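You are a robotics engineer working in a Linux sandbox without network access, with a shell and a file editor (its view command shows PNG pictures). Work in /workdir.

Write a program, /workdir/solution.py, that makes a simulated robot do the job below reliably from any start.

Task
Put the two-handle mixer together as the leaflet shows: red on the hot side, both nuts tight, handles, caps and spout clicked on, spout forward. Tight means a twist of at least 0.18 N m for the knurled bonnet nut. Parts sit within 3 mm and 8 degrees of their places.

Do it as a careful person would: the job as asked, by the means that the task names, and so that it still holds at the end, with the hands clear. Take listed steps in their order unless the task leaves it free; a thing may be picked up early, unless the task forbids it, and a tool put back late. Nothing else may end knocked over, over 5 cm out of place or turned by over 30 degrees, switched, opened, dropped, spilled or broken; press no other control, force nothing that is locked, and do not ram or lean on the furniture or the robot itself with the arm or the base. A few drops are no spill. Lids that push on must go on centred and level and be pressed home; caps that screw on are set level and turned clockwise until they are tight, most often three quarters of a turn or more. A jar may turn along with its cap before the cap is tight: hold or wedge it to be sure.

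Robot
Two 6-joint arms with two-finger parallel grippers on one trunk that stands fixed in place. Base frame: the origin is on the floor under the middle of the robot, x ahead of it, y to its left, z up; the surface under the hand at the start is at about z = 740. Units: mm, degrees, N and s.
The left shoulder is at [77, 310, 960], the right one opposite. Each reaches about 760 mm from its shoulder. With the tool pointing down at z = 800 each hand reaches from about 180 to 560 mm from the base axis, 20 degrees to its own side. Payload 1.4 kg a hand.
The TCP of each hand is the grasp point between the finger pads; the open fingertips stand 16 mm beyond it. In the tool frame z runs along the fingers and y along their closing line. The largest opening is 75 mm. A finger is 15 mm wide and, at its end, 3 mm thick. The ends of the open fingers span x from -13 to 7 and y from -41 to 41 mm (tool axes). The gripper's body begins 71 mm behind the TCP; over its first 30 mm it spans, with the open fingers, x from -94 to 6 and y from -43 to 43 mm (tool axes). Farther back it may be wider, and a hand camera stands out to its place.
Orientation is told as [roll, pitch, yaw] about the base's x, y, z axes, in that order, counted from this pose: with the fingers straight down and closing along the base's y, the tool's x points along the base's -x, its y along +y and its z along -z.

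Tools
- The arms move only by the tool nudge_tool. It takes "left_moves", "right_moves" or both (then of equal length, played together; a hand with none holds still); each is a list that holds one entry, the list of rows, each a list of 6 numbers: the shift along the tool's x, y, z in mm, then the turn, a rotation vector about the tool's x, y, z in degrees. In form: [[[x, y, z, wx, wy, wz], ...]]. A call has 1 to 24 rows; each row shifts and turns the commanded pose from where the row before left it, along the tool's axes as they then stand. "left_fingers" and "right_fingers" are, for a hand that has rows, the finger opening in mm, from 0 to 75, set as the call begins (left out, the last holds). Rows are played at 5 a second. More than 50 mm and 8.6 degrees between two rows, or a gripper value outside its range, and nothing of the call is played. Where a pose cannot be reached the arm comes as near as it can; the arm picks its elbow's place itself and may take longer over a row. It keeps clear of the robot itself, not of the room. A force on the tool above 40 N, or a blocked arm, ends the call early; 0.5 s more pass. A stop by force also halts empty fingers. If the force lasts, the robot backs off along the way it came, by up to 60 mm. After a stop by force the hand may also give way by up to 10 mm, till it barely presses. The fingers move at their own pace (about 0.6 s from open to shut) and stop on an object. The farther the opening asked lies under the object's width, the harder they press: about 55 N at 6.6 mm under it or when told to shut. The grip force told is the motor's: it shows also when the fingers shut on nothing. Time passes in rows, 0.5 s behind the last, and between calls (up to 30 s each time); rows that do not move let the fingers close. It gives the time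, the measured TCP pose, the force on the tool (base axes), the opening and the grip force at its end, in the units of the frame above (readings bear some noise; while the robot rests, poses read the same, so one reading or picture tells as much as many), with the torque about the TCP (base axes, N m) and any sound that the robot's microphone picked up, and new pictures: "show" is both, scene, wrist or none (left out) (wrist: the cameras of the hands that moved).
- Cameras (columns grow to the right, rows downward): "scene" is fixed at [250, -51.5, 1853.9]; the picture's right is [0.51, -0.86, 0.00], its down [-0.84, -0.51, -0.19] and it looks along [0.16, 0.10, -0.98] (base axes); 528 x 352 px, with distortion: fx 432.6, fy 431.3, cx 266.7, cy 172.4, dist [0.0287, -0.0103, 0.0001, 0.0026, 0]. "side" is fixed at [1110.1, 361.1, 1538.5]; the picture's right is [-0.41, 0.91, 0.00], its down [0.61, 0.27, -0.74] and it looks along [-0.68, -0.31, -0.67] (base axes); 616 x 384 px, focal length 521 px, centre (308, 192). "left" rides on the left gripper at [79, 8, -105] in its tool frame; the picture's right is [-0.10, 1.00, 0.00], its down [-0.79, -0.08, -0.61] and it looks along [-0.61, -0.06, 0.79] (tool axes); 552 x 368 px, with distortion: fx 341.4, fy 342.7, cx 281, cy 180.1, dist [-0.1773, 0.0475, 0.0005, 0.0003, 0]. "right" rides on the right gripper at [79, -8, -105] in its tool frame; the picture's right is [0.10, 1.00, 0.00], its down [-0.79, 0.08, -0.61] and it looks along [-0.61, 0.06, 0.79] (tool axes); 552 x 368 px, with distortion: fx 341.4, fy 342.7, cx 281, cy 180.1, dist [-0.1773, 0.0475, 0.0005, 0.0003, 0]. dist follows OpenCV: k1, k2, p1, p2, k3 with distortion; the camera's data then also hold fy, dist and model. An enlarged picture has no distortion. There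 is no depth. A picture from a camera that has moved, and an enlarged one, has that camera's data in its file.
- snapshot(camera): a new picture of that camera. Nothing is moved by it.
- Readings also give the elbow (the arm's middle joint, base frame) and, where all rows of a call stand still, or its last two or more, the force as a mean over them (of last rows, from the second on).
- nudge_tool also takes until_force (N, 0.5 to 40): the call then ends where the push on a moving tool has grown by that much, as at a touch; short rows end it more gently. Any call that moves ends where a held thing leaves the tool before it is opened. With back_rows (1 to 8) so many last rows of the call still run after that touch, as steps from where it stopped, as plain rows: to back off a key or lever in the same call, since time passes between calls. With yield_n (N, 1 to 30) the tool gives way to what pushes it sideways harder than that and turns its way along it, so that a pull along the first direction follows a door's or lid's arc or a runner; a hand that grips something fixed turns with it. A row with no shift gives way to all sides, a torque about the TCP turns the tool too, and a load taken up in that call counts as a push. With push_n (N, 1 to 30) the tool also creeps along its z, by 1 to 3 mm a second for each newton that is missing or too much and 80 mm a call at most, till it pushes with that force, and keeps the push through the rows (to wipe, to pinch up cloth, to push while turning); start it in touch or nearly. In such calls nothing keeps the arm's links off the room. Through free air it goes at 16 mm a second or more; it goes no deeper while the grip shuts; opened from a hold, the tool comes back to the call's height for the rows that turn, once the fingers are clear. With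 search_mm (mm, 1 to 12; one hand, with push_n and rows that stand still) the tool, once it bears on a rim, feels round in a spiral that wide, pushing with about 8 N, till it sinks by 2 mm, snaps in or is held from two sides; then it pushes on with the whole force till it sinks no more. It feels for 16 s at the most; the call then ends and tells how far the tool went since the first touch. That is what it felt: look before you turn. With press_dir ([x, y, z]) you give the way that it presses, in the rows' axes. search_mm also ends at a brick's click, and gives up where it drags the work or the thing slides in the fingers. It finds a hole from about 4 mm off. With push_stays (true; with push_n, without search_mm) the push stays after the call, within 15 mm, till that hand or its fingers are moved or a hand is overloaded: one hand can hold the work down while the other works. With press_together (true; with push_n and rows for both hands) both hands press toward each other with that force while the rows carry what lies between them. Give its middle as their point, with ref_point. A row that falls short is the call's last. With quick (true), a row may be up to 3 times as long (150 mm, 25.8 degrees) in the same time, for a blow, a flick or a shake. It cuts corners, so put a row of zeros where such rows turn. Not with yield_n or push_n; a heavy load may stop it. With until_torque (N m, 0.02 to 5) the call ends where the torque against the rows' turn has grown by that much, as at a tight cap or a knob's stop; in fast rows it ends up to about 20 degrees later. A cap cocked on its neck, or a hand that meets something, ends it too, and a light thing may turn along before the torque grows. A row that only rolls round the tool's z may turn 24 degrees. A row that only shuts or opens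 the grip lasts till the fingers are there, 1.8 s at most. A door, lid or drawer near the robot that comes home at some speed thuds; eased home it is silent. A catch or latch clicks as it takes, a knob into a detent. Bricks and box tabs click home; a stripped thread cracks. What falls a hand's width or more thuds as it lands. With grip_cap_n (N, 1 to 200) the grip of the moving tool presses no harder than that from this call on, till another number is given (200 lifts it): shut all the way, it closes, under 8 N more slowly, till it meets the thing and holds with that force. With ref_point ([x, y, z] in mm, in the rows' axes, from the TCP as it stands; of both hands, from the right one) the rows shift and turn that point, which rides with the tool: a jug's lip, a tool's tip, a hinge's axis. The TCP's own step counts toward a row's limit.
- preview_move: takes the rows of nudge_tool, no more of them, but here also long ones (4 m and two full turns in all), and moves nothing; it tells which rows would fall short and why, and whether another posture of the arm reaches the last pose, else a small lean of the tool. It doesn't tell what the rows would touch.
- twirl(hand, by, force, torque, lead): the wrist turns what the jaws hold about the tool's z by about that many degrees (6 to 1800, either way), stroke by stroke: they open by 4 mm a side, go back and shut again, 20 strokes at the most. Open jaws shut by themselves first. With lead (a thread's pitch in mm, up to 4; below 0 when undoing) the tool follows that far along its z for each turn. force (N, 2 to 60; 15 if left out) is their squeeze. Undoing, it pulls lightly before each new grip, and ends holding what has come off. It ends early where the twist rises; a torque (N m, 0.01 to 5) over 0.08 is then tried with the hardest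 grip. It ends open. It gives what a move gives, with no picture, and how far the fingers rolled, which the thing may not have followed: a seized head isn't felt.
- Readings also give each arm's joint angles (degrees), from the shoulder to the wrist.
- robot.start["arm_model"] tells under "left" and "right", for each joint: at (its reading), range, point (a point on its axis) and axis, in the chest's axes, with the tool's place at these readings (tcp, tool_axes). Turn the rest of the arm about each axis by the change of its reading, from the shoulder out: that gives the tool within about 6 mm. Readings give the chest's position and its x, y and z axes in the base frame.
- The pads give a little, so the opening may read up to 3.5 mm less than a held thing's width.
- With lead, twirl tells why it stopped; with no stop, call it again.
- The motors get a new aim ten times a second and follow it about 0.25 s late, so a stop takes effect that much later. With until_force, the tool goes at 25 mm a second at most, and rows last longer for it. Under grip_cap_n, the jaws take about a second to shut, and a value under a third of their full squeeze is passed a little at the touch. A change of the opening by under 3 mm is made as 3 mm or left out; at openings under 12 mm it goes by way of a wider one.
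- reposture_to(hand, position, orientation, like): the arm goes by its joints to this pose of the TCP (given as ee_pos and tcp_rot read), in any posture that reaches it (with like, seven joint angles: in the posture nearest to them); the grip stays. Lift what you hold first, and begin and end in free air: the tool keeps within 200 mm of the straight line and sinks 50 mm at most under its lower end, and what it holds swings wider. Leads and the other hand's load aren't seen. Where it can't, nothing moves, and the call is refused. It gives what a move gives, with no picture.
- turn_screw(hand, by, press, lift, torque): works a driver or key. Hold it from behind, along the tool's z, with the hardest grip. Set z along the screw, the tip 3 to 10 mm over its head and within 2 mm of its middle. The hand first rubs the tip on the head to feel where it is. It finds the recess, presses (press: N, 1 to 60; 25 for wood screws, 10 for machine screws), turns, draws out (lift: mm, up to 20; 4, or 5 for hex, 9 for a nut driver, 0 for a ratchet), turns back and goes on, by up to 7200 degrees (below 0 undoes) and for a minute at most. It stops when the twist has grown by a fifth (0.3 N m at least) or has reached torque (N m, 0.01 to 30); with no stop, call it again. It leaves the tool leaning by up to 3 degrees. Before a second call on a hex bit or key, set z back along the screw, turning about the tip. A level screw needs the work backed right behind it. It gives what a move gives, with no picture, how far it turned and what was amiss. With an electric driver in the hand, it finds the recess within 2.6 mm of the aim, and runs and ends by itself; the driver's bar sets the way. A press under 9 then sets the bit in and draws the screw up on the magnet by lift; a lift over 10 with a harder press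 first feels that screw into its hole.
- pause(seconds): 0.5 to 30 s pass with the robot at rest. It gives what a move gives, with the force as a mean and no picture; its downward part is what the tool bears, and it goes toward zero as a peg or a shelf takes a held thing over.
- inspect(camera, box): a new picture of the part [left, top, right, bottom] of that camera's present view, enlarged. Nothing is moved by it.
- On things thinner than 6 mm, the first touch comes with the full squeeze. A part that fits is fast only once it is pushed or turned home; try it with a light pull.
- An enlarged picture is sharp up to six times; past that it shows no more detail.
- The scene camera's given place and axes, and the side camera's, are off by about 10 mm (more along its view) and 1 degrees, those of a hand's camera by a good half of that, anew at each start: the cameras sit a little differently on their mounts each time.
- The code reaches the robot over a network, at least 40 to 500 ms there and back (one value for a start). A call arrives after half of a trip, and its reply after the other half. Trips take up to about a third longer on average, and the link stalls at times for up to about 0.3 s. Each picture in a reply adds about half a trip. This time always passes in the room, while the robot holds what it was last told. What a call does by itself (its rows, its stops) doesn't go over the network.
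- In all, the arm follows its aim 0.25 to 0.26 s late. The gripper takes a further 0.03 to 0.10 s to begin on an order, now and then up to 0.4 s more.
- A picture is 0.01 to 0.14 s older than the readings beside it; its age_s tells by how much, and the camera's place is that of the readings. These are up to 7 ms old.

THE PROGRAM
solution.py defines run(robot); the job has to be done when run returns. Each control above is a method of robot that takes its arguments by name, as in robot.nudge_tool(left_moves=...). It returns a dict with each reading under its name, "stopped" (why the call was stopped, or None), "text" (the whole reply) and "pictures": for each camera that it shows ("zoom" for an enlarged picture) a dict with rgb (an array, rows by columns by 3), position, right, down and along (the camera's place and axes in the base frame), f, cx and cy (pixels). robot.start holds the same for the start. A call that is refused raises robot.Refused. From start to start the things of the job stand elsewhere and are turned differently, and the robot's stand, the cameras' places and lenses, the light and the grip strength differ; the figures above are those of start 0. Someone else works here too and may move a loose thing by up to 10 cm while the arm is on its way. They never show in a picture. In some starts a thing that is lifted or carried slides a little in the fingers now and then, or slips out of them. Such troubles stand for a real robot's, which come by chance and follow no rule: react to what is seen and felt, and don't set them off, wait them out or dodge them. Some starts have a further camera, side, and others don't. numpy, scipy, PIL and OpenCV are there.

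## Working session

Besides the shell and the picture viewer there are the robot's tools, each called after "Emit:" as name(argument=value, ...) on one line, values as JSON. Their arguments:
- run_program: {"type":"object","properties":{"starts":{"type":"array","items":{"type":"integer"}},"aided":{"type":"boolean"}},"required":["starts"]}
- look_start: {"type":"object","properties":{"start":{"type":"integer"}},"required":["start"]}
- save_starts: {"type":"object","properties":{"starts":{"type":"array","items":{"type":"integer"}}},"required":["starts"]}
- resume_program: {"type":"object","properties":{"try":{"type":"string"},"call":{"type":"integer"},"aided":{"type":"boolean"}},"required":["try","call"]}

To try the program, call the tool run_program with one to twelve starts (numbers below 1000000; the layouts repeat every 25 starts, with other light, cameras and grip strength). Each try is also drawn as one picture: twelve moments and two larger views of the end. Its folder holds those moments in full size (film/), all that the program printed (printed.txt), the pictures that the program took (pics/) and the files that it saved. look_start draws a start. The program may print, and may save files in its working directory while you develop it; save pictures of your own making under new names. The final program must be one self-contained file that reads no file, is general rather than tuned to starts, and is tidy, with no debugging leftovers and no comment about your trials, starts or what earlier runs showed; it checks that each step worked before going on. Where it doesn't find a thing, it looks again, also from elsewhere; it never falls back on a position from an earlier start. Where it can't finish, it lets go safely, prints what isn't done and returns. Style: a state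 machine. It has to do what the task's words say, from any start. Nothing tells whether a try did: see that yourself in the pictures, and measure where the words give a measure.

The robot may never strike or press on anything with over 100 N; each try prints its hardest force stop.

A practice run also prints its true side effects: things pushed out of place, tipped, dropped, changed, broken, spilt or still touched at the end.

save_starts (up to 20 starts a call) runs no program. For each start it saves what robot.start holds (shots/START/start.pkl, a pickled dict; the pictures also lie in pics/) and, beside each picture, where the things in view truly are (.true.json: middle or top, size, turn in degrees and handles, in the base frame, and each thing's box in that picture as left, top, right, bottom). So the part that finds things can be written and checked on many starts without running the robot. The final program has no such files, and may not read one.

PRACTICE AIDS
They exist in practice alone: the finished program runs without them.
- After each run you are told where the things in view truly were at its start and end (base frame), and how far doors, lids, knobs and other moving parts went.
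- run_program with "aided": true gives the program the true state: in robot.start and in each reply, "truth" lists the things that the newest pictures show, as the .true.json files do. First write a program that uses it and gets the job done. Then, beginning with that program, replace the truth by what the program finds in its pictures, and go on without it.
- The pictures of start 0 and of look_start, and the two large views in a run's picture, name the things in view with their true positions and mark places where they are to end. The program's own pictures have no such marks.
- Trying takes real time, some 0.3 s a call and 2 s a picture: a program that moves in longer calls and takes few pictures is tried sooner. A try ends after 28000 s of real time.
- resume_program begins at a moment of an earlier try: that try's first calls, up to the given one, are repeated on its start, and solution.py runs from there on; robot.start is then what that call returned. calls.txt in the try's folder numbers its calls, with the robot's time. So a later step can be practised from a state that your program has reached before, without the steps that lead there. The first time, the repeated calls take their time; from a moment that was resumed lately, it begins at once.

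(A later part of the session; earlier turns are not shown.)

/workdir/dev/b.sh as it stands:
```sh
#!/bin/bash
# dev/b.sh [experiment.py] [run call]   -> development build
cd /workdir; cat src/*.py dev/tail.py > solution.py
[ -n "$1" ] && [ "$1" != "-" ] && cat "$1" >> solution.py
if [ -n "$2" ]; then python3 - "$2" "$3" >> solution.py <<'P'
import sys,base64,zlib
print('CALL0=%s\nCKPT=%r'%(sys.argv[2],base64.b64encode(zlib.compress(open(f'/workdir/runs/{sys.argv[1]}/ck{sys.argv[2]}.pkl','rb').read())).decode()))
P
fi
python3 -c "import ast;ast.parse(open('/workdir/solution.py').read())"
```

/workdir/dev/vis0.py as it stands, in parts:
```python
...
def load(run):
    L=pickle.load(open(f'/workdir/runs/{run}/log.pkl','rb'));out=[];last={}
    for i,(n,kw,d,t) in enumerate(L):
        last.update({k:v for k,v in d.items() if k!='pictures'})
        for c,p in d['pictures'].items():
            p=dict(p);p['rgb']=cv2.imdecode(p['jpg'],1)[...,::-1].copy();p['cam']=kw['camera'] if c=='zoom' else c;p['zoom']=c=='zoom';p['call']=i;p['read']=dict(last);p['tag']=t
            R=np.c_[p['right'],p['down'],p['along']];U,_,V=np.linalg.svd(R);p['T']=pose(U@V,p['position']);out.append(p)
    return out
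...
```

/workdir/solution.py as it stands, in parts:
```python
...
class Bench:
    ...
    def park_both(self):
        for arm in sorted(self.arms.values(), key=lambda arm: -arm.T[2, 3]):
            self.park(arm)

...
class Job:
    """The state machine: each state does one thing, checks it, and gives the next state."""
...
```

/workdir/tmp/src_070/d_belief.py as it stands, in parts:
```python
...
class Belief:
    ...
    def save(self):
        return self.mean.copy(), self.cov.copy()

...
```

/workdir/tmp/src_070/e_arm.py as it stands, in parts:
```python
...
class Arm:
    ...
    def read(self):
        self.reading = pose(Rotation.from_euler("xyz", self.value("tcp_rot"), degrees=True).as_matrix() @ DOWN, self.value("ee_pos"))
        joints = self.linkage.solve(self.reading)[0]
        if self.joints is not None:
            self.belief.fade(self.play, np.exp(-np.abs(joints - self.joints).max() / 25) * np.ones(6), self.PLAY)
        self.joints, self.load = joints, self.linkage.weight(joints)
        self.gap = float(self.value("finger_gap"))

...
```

View /workdir/runs/070_start511/film.png

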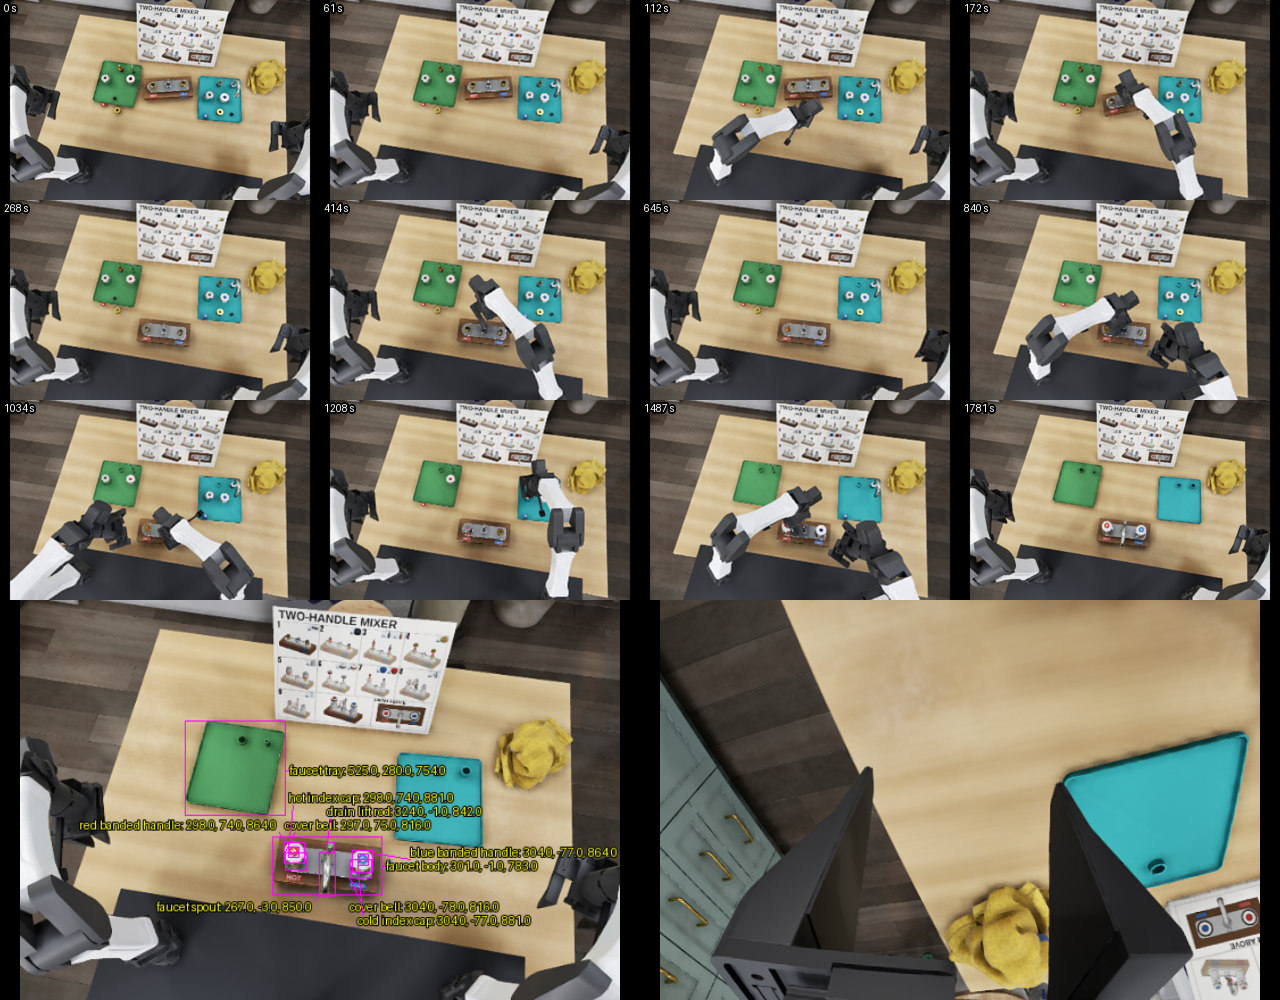

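```bash
cd /workdir; ls runs/070_start506/pics | sed -n 1,60p | tr '\n' ' '; echo; cat runs/070_start506/pics/005_*.json | head -c 700; echo; python3 - <<'P'
import re
for s in (501,506,507,508,510,511):
    L=[l.split() for l in open(f'/workdir/runs/070_start{s}/calls.txt')]
    seq=''.join({'nudge_tool':'n','inspect':'i','snapshot':'s','pause':'p','reposture_to':'R'}.get(l[-1],'?') for l in L)
    parts=re.split(r'(i{16,})',seq)
    k=0;print('==',s)
    out=[]
    for p in parts:
        if not re.fullmatch(r'i{16,}',p) and p: out.append('%d@%ss:%d%s'%(k+1,L[min(k,len(L)-1)][1].split('.')[0],len(p),'R' if 'R' in p else ''))
        k+=len(p)
    print(' '.join(out))
P
```

```text
000_left.json 000_left.png 000_right.json 000_right.png 000_scene.json 000_scene.png 000_side.json 000_side.png 001_left.json 001_left.png 002_right.json 002_right.png 005_zoom.json 005_zoom.png 006_zoom.json 006_zoom.png 007_zoom.json 007_zoom.png 008_zoom.json 008_zoom.png 009_zoom.json 009_zoom.png 010_zoom.json 010_zoom.png 011_zoom.json 011_zoom.png 012_zoom.json 012_zoom.png 013_zoom.json 013_zoom.png 015_zoom.json 015_zoom.png 016_zoom.json 016_zoom.png 017_zoom.json 017_zoom.png 018_zoom.json 018_zoom.png 019_zoom.json 019_zoom.png 020_zoom.json 020_zoom.png 021_zoom.json 021_zoom.png 022_zoom.json 022_zoom.png 024_left.json 024_left.png 026_left.json 026_left.png 027_left.json 027_left.png 029_left.json 029_left.png 030_left.json 030_left.png 033_right.json 033_right.png 035_right.json 035_right.png 
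{"position": [577.0, -32.1, 1851.3], "right": [0.7077, 0.7065, 0.0], "down": [0.7013, -0.7025, -0.121], "along": [-0.0855, 0.0856, -0.9927], "f": 1402.4, "cx": 1025.3, "cy": 662.2, "age_s": 0.088}
== 501
1@0s:2 20@13s:12 49@61s:58 124@136s:4 145@161s:43 205@241s:40 263@317s:42 323@390s:48 389@466s:2 409@484s:109R 536@696s:108R 662@889s:52 732@969s:47 797@1042s:49 864@1120s:44 926@1186s:45 989@1256s:39 1046@1318s:53 1117@1404s:41
== 506
1@0s:3 21@25s:12 50@91s:62 129@203s:26 172@263s:28 217@322s:4 238@356s:38 293@452s:41 352@552s:42 412@647s:44 474@743s:110R 602@990s:103R 723@1227s:50 791@1332s:48 857@1429s:47 922@1529s:13R 953@1574s:50 1021@1690s:44 1083@1784s:42 1143@1872s:44 1205@1971s:46
== 507
1@0s:4 22@23s:13 52@88s:43 112@163s:24 153@214s:24 194@263s:4 215@294s:37 269@381s:45 332@481s:45 395@571s:43 456@658s:100R 574@870s:105R 697@1092s:51 766@1187s:54 838@1286s:15 871@1328s:55 944@1447s:46 1008@1533s:43 1069@1614s:48 1135@1703s:52 1205@1809s:42
== 508
1@0s:2 20@17s:12 49@72s:52 118@152s:17 152@191s:4 173@219s:38 228@300s:38 284@383s:51 353@474s:42 413@552s:104R 535@759s:111R 664@975s:56 738@1070s:13R 769@1107s:54 841@1211s:46 905@1293s:43 966@1369s:52 1036@1457s:44 1098@1533s:53 1169@1628s:42
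== 510
1@0s:3 21@16s:12 50@67s:43 110@127s:4 131@153s:40 188@229s:38 244@305s:47 309@382s:51 378@460s:103R 499@650s:2 519@667s:114R 651@893s:50 719@967s:48 785@1040s:51 854@1119s:50 922@1194s:43 983@1261s:45 1046@1329s:50 1114@1413s:42
== 511
1@0s:2 20@17s:12 49@71s:46R 113@145s:44 174@216s:18 209@254s:4 230@282s:5 252@309s:44 313@414s:40 371@499s:41 430@578s:44 492@657s:105R 615@863s:108R 741@1072s:15R 774@1110s:53 845@1204s:56 919@1295s:43 980@1375s:46 1044@1456s:46 1108@1534s:48 1174@1615s:51 1243@1708s:49
```

```bash
cd /workdir; cat > tmp/seg.py <<'P'
import sys,glob,json,re,os,numpy as np
from PIL import Image,ImageDraw
def segments(d):
    fs=sorted(glob.glob(d+'/pics/*.png'),key=lambda f:int(os.path.basename(f).split('_')[0]))
    tag=''.join('z' if 'zoom' in f and json.load(open(f[:-3]+'json'))['position'][2]>1600 else 'h' for f in fs)
    out,k=[],0
    for p in re.split(r'(z{16})',tag):
        if p and p!='z'*16: out.append(fs[k:k+len(p)])
        k+=len(p)
    return out
rows=[]
for a in sys.argv[1:]:
    s,i,sel=a.split(':');seg=segments(f'/workdir/runs/070_start{s}')
    if i=='?': print(s,[(n,len(x)) for n,x in enumerate(seg)]);continue
    rows+=[(s,f) for f in eval(f'seg[{i}][{sel.replace("~",":")}]')]
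if rows:
    W,H,C=368,245,5;im=Image.new('RGB',(W*C,H*((len(rows)+C-1)//C)))
    for n,(s,f) in enumerate(rows):
        t=Image.open(f).convert('RGB').resize((W,H));ImageDraw.Draw(t).text((3,3),s+' '+os.path.basename(f),fill=(255,0,255));im.paste(t,(n%C*W,n//C*H))
    im.save('/workdir/tmp/a.png')
P
python3 tmp/seg.py 501:?: 506:?: 507:?: 508:?: 510:?: 511:?:
```

```text
501 [(0, 6), (1, 11), (2, 3), (3, 3), (4, 13), (5, 13), (6, 13), (7, 13), (8, 3), (9, 17), (10, 13), (11, 13), (12, 13), (13, 13), (14, 13), (15, 13), (16, 13), (17, 13), (18, 13)]
506 [(0, 6), (1, 11), (2, 3), (3, 3), (4, 3), (5, 3), (6, 13), (7, 13), (8, 13), (9, 13), (10, 13), (11, 13), (12, 13), (13, 13), (14, 13), (15, 4), (16, 17), (17, 13), (18, 13), (19, 13), (20, 13)]
507 [(0, 6), (1, 12), (2, 3), (3, 3), (4, 3), (5, 3), (6, 13), (7, 13), (8, 13), (9, 13), (10, 9), (11, 13), (12, 13), (13, 13), (14, 4), (15, 17), (16, 13), (17, 13), (18, 13), (19, 13), (20, 13)]
508 [(0, 6), (1, 11), (2, 3), (3, 3), (4, 3), (5, 13), (6, 13), (7, 13), (8, 13), (9, 13), (10, 13), (11, 13), (12, 4), (13, 17), (14, 13), (15, 13), (16, 13), (17, 13), (18, 13), (19, 13)]
510 [(0, 6), (1, 11), (2, 3), (3, 3), (4, 13), (5, 13), (6, 13), (7, 13), (8, 13), (9, 3), (10, 17), (11, 13), (12, 13), (13, 13), (14, 13), (15, 13), (16, 13), (17, 13), (18, 13)]
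511 [(0, 6), (1, 11), (2, 3), (3, 4), (4, 3), (5, 3), (6, 4), (7, 17), (8, 13), (9, 13), (10, 13), (11, 13), (12, 13), (13, 4), (14, 15), (15, 13), (16, 13), (17, 13), (18, 13), (19, 13), (20, 13), (21, 13)]
```

```bash
cd /workdir; python3 tmp/seg.py 506:15:1~3 506:16:0~3 508:12:1~3 508:13:0~3 511:13:1~3 511:14:0~3 507:14:2~4 507:15:0~3 510:9:0~2 510:10:0~3 511:6:1~3 511:7:0~3
```

```text
(no output)
```

View /workdir/tmp/a.png

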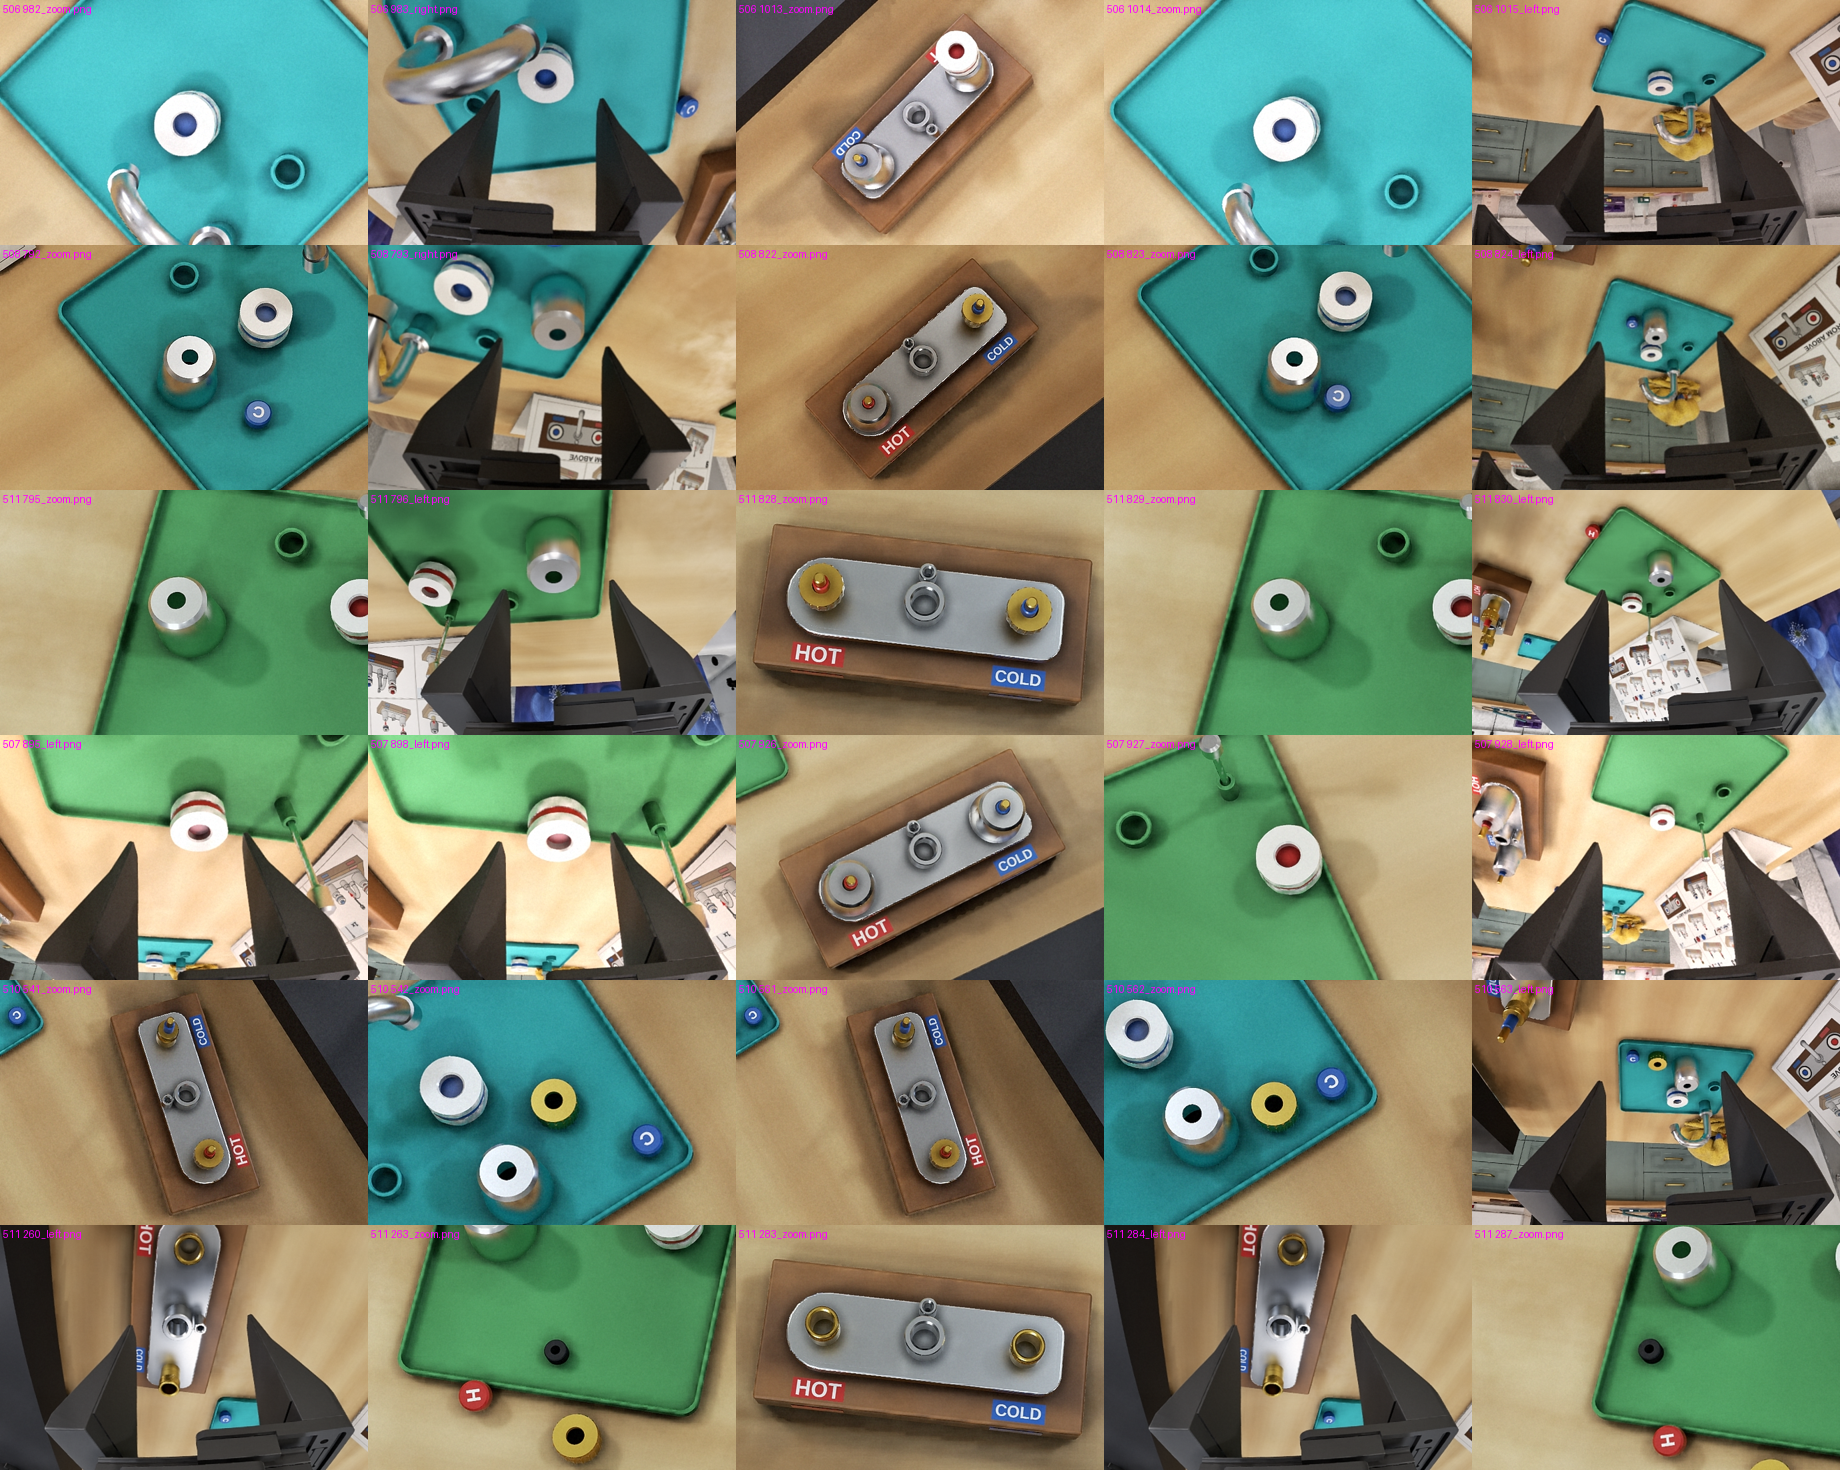

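```bash
cd /workdir; python3 - <<'P'
import glob,json,os,re,numpy as np
from PIL import Image,ImageDraw
W,H=460,307
im=Image.new('RGB',(W*4,H*5))
for n,s in enumerate(range(500,512)):
    f=sorted(glob.glob(f'runs/070_start{s}/film/*.png'))[-1]
    t=Image.open(f).convert('RGB').resize((W,H));ImageDraw.Draw(t).text((3,3),str(s),fill=(255,0,255));im.paste(t,(n%4*W,n//4*H))
import sys;sys.argv=['x'];exec(open('tmp/seg.py').read().split('rows=[]')[0])
n=12
for s in (502,505,506,507):
    seg=segments(f'runs/070_start{s}')
    first=[i for i,x in enumerate(seg) if len(x)==13][:2]
    for i in first:
        f=seg[i][-1]
        t=Image.open(f).convert('RGB').resize((W,H));ImageDraw.Draw(t).text((3,3),f'{s} {os.path.basename(f)}',fill=(255,0,255));im.paste(t,(n%4*W,n//4*H));n+=1
im.save('tmp/b.png')
P
sed -n 49,96p runs/070_start511/calls.txt | awk '{printf "%s:%s:%s ",$1,$2,substr($4,1,3)}'; python3 tmp/seg.py 511:2:0~3 511:3:0~4 511:4:0~3
```

```text
49:71.7:nud 50:73.8:nud 51:76.1:nud 52:76.3:sna 53:78.6:nud 54:80.1:nud 55:81.2:nud 56:82.3:nud 57:83.3:nud 58:84.6:nud 59:85.5:nud 60:86.6:nud 61:88.6:nud 62:89.7:nud 63:91.0:nud 64:92.2:nud 65:94.2:nud 66:95.5:nud 67:96.6:nud 68:97.7:nud 69:98.8:nud 70:99.9:nud 71:100.8:nud 72:101.9:nud 73:102.8:nud 74:103.8:nud 75:104.7:nud 76:105.6:nud 77:106.5:nud 78:107.4:nud 79:108.3:nud 80:109.2:nud 81:110.3:nud 82:111.3:nud 83:112.2:nud 84:113.2:nud 85:114.1:nud 86:115.0:nud 87:115.9:nud 88:116.8:nud 89:117.9:nud 90:119.2:nud 91:120.8:nud 92:122.0:nud 93:123.0:rep 94:126.8:nud 95:127.0:ins 96:127.2:ins 
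```

View /workdir/tmp/b.png

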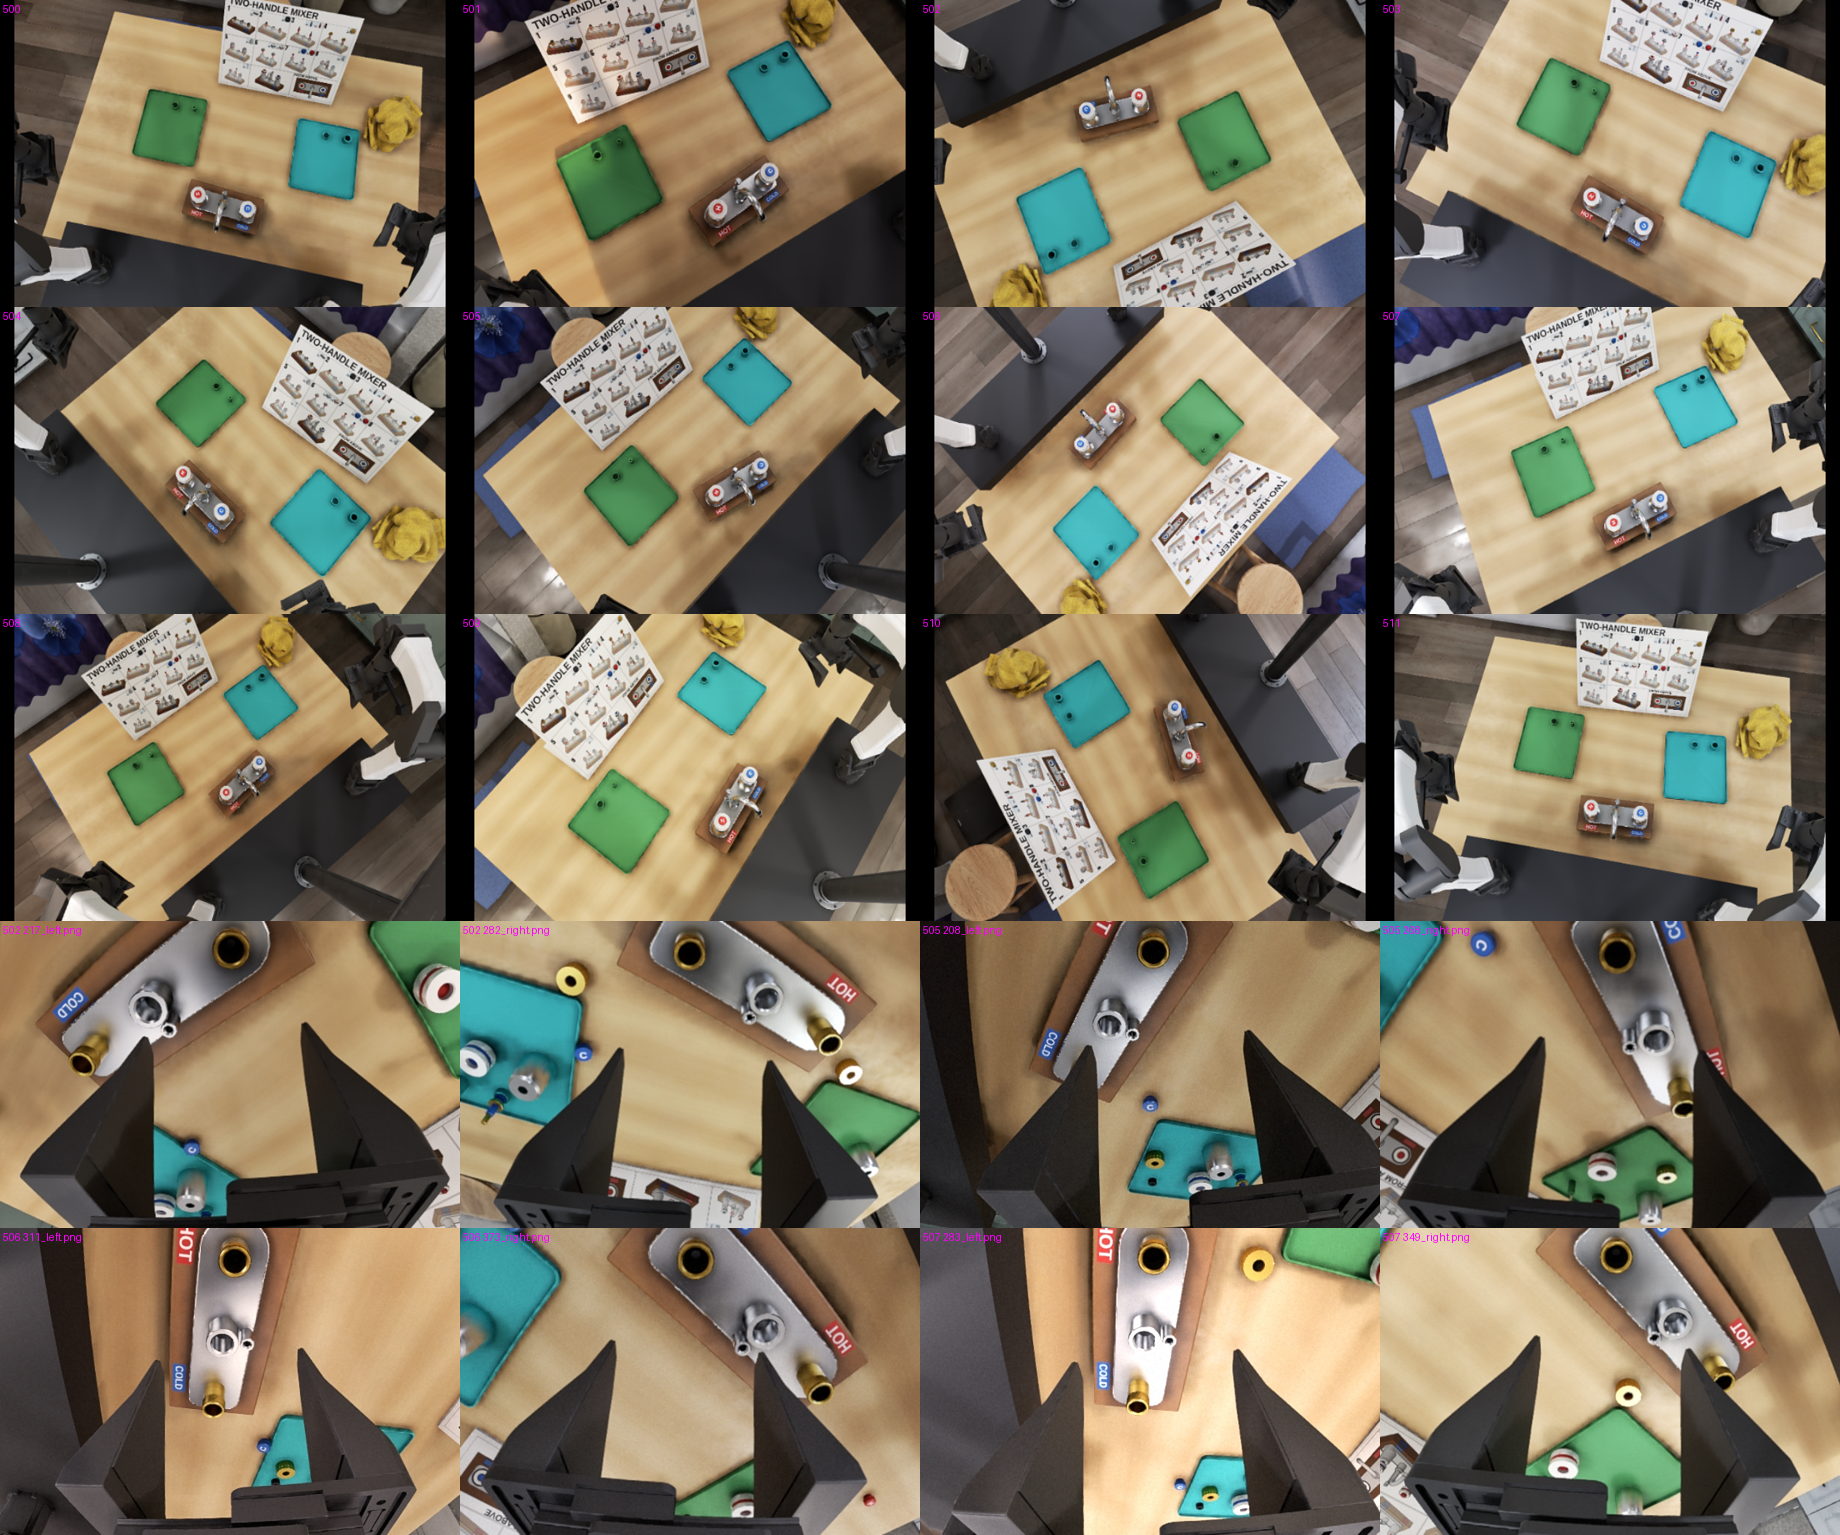

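View /workdir/tmp/a.png

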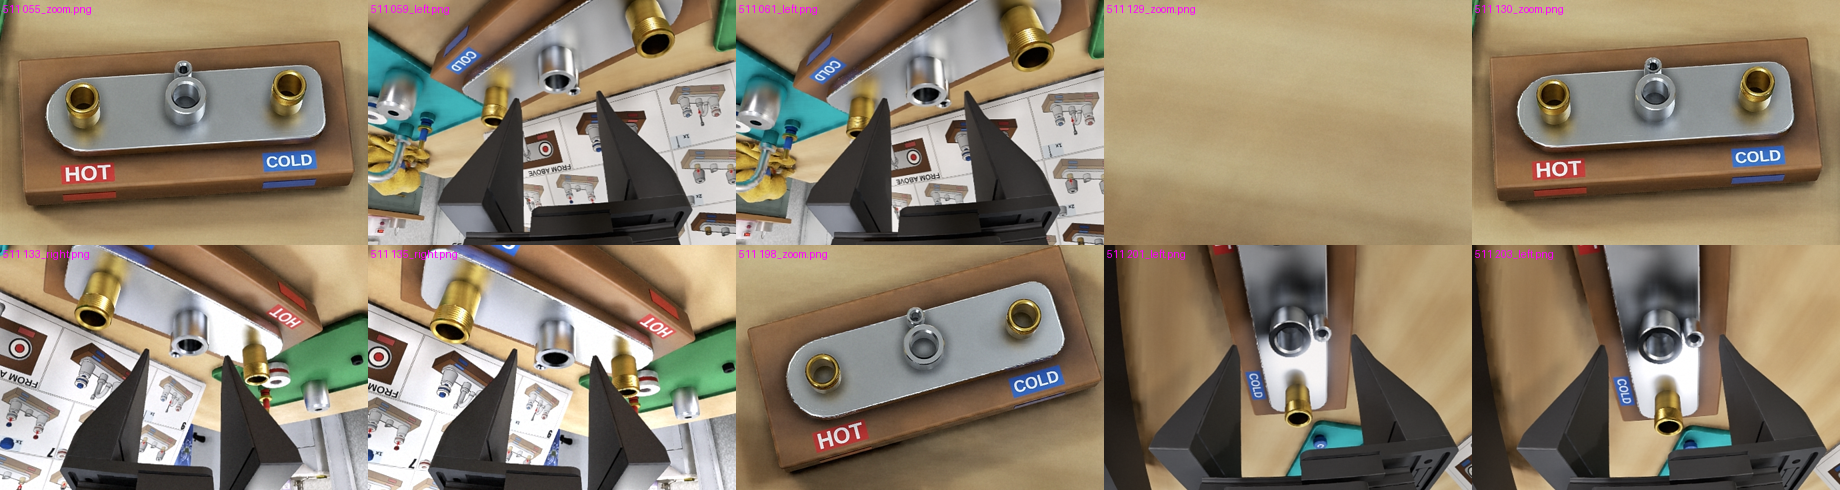

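```bash
cd /workdir; cat > dev/x30.py <<'P'

_haul=Job.haul
def haul(self):
    _haul(self);self.bench.park_both();return None
Job.haul=haul
P
grep -n "def run" -A28 dev/tail.py | head -60; dev/b.sh dev/x30.py; wc -l solution.py
```

```text
104:def run(robot):
105-    globals()['LOG']=Log(robot);out=sys.stdout
106-    class Tee:
107-        def write(s,t):
108-            open('log.txt','a').write(t)
109-        def flush(s): pass
110-    sys.stdout=Tee()
111-    try: (globals().get('main') or (resume if 'CKPT' in globals() else _run))(LOG)
112-    finally:
113-        sys.stdout=out;lines=open('log.txt').read().split('\n')
114-        print('\n'.join(l[:160] for l in lines if l.startswith(('Trouble','Not done','The mixer')))[-1500:])
115-        pickle.dump(LOG.log,open('log.pkl','wb'));print('calls',LOG.n,'real %.0f s cpu %.0f'%(time.time()-LOG.t0,time.process_time()))
2364 solution.py
```

Emit:
run_program(starts=[511], aided=true)

```text
start 511: the program ran to its end; ended at 128 s after 99 calls; force stops 1, the hardest at 40 N; side effects: none; picture: runs/071_start511/film.png
truly, at the start (base frame, mm): faucet body middle [533.0, 14.0, 783.0], turned -77.0 degrees; rubber seat middle [437.0, 278.0, 749.0], turned 72.0 degrees; hot cartridge middle [600.0, 280.0, 775.0], turned -90.0 degrees; cover bell middle [525.0, 340.0, 768.0], turned -90.0 degrees; rubber seat middle [448.0, -323.0, 749.0], turned -86.0 degrees; cold cartridge middle [598.0, -247.0, 775.0], turned -86.0 degrees; cover bell middle [519.0, -198.0, 768.0], turned -86.0 degrees; drain lift rod middle [600.0, 210.0, 794.0], turned -90.0 degrees; knurled bonnet nut middle [376.0, 249.0, 748.0], turned 3.0 degrees; red banded handle middle [549.0, 214.0, 759.0], turned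 101.0 degrees; hot index cap middle [395.0, 327.0, 750.0], turned -162.0 degrees; knurled bonnet nut middle [448.0, -263.0, 752.0], turned -86.0 degrees; blue banded handle middle [525.0, -277.0, 759.0], turned -86.0 degrees; cold index cap middle [417.0, -194.0, 752.0], turned -87.0 degrees; faucet spout middle [567.0, -319.0, 801.0], turned -86.0 degrees; faucet fittings tray middle [523.0, -257.0, 754.0], turned -86.0 degrees
truly, at the end (base frame, mm): faucet body middle [306.0, 2.0, 783.0], turned -63.0 degrees; rubber seat middle [437.0, 278.0, 749.0], turned 72.0 degrees; hot cartridge middle [600.0, 280.0, 775.0], turned -90.0 degrees; cover bell middle [525.0, 340.0, 768.0], turned -90.0 degrees; rubber seat middle [448.0, -323.0, 749.0], turned -86.0 degrees; cold cartridge middle [598.0, -247.0, 775.0], turned -86.0 degrees; cover bell middle [519.0, -198.0, 768.0], turned -86.0 degrees; drain lift rod middle [600.0, 210.0, 794.0], turned -90.0 degrees; knurled bonnet nut middle [376.0, 249.0, 748.0], turned 3.0 degrees; red banded handle middle [549.0, 214.0, 759.0], turned 101.0 degrees; hot index cap middle [395.0, 327.0, 750.0], turned -162.0 degrees; knurled bonnet nut middle [448.0, -263.0, 752.0], turned -86.0 degrees; blue banded handle middle [525.0, -277.0, 759.0], turned -86.0 degrees; cold index cap middle [417.0, -194.0, 752.0], turned -87.0 degrees; faucet spout middle [567.0, -319.0, 801.0], turned -86.0 degrees; faucet tray middle [525.0, 280.0, 754.0], turned -90.0 degrees
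Not done: hot seat, cold seat, hot cartridge, cold cartridge, hot nut, cold nut, hot bell, cold bell, hot handle, cold handle, hot cap, cold cap, spout, rod.
calls 99 real 179 s cpu 15
```

```bash
cd /workdir; cp tmp/release_070.py solution.py; grep -n "HAUL" -A22 runs/071_start511/log.txt | cut -c1-220; grep -n "stopped" runs/071_start511/log.txt | cut -c1-200; echo; echo "force stops / hauls in dev logs:"; grep -l "passed its limit" runs/06[7-9]_*/log.txt
```

```text
36:48 == HAUL ['hot seat'] t=51 real=74 cpu=13 mem=273
37-50   see body 0.51 l:0.51 | l:0.51 moved [ 0.2  0.3  0.   0.   0.  -0.1]
38-52    settle 1 [-0.5  0.3  0. ] [ 0.   0.4 -0.1 -0.   0.1 -0.1]
39-53   see body 0.53 l:0.53 | l:0.53 moved [0.1 0.  0.  0.  0.  0. ]
40-55    settle 1 [-0.8 -1.4 -0.1] [ 0.   0.4 -0.1 -0.4  0.5 -0.1]
41-56    settle 0 [-0.9 -0.9 -0.3] [ 0.   0.4 -0.1 -0.4  0.5 -0.1]
42-   [57] nudge_tool: stopped in row 1 (left hand): the force on the tool passed its limit at 40 N (the readings are from after the stop); the commanded pose is now the measured one
43-58    slide [539.9   8.6 -77.3] [-2.1  1.9  0. ] [-0.42  0.37  5.    0.    0.    0.  ] 741.8 [ 2.  -1.8 -0.1] 29.9
44-59    slide [540.7   7.6 -77.4] [-12.9   2.9   0.1] [-3.    0.96  5.    0.    0.    0.01] 742.7 [10.3 -4.5 -0.2] 29.9
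45-60    slide [537.6   7.8 -77.3] [-9.8  2.7  0. ] [-4.96  1.5   5.    0.    0.    0.01] 741.3 [ 1.   1.7 -0.3] 29.9
46-61    slide [530.5  10.6 -77.1] [-2.7 -0.1 -0.1] [-5.5   1.49  5.    0.    0.    0.  ] 741.0 [ 3.9  0.8 -0.8] 29.9
47-62    slide [522.1  12.5 -76.8] [-4.3 -2.  -0.5] [-6.36  1.08  5.    0.    0.   -0.02] 741.3 [11.5 -3.4  0. ] 29.9
48-63    slide [509.2  15.1 -76.5] [-1.4 -4.6 -0.8] [-6.63  0.17  5.    0.    0.   -0.06] 740.6 [-0.6  2.8  1.2] 29.5
49-   [64] nudge_tool: stopped in row 2 (left hand): the held thing left the tool; the commanded pose is now the measured one
50-64    slide [498.8  16.1 -76.6] [-1.  -5.6 -0.6] [-6.83 -0.96  5.    0.    0.   -0.1 ] 740.9 [0.3 0.  0.6] 29.5
51-   [65] nudge_tool: stopped in row 1 (left hand): the held thing left the tool; the commanded pose is now the measured one
52-65    slide [499.1  16.6 -76.5] [-11.3  -6.1  -0.7] [-9.08 -2.18  5.    0.    0.   -0.13] 741.0 [ 0.1  0.4 -0.5] 29.5
53-66    slide [477.6  11.2 -79.5] [10.2 -0.7  2.3] [-7.05 -2.33  5.    0.    0.   -0.02] 741.3 [ 9.2  3.6 -6.7] 29.5
54-67    slide [475.9  10.6 -79.4] [11.9 -0.2  2.1] [-4.68 -2.36  5.    0.    0.    0.09] 741.1 [ 6.5  4.1 -2.3] 29.5
55-68    slide [477.1   9.4 -79. ] [10.7  1.1  1.7] [-2.53 -2.14  5.    0.    0.    0.18] 742.1 [13.1 -1.4 -4.9] 29.5
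56-69    slide [477.7   9.8 -78.9] [10.1  0.7  1.7] [-0.51 -1.99  5.    0.    0.    0.26] 741.0 [-9.8 10.3 -4.5] 29.5
57-70    slide [479.1   9.8 -78.7] [8.7 0.7 1.4] [ 1.22 -1.85  5.    0.    0.    0.33] 742.2 [ 5.1  0.4 -4.3] 29.5
58-71    slide [482.8   9.2 -77.3] [ 5.   1.3 -0. ] [ 2.23 -1.6   5.    0.    0.    0.33] 742.7 [ 8.4 -4.  -5.2] 29.5
42:   [57] nudge_tool: stopped in row 1 (left hand): the force on the tool passed its limit at 40 N (the readings are from after the stop); the commanded pose is now the measured one
49:   [64] nudge_tool: stopped in row 2 (left hand): the held thing left the tool; the commanded pose is now the measured one
51:   [65] nudge_tool: stopped in row 1 (left hand): the held thing left the tool; the commanded pose is now the measured one

force stops / hauls in dev logs:
runs/069_start421/log.txt
runs/069_start427/log.txt
```

```bash
cd /workdir; rm -rf runs/070_*/pics runs/071_*/pics; cmp solution.py runs/070_start500/solution.py && echo "release in place"
```

```text
release in place
```

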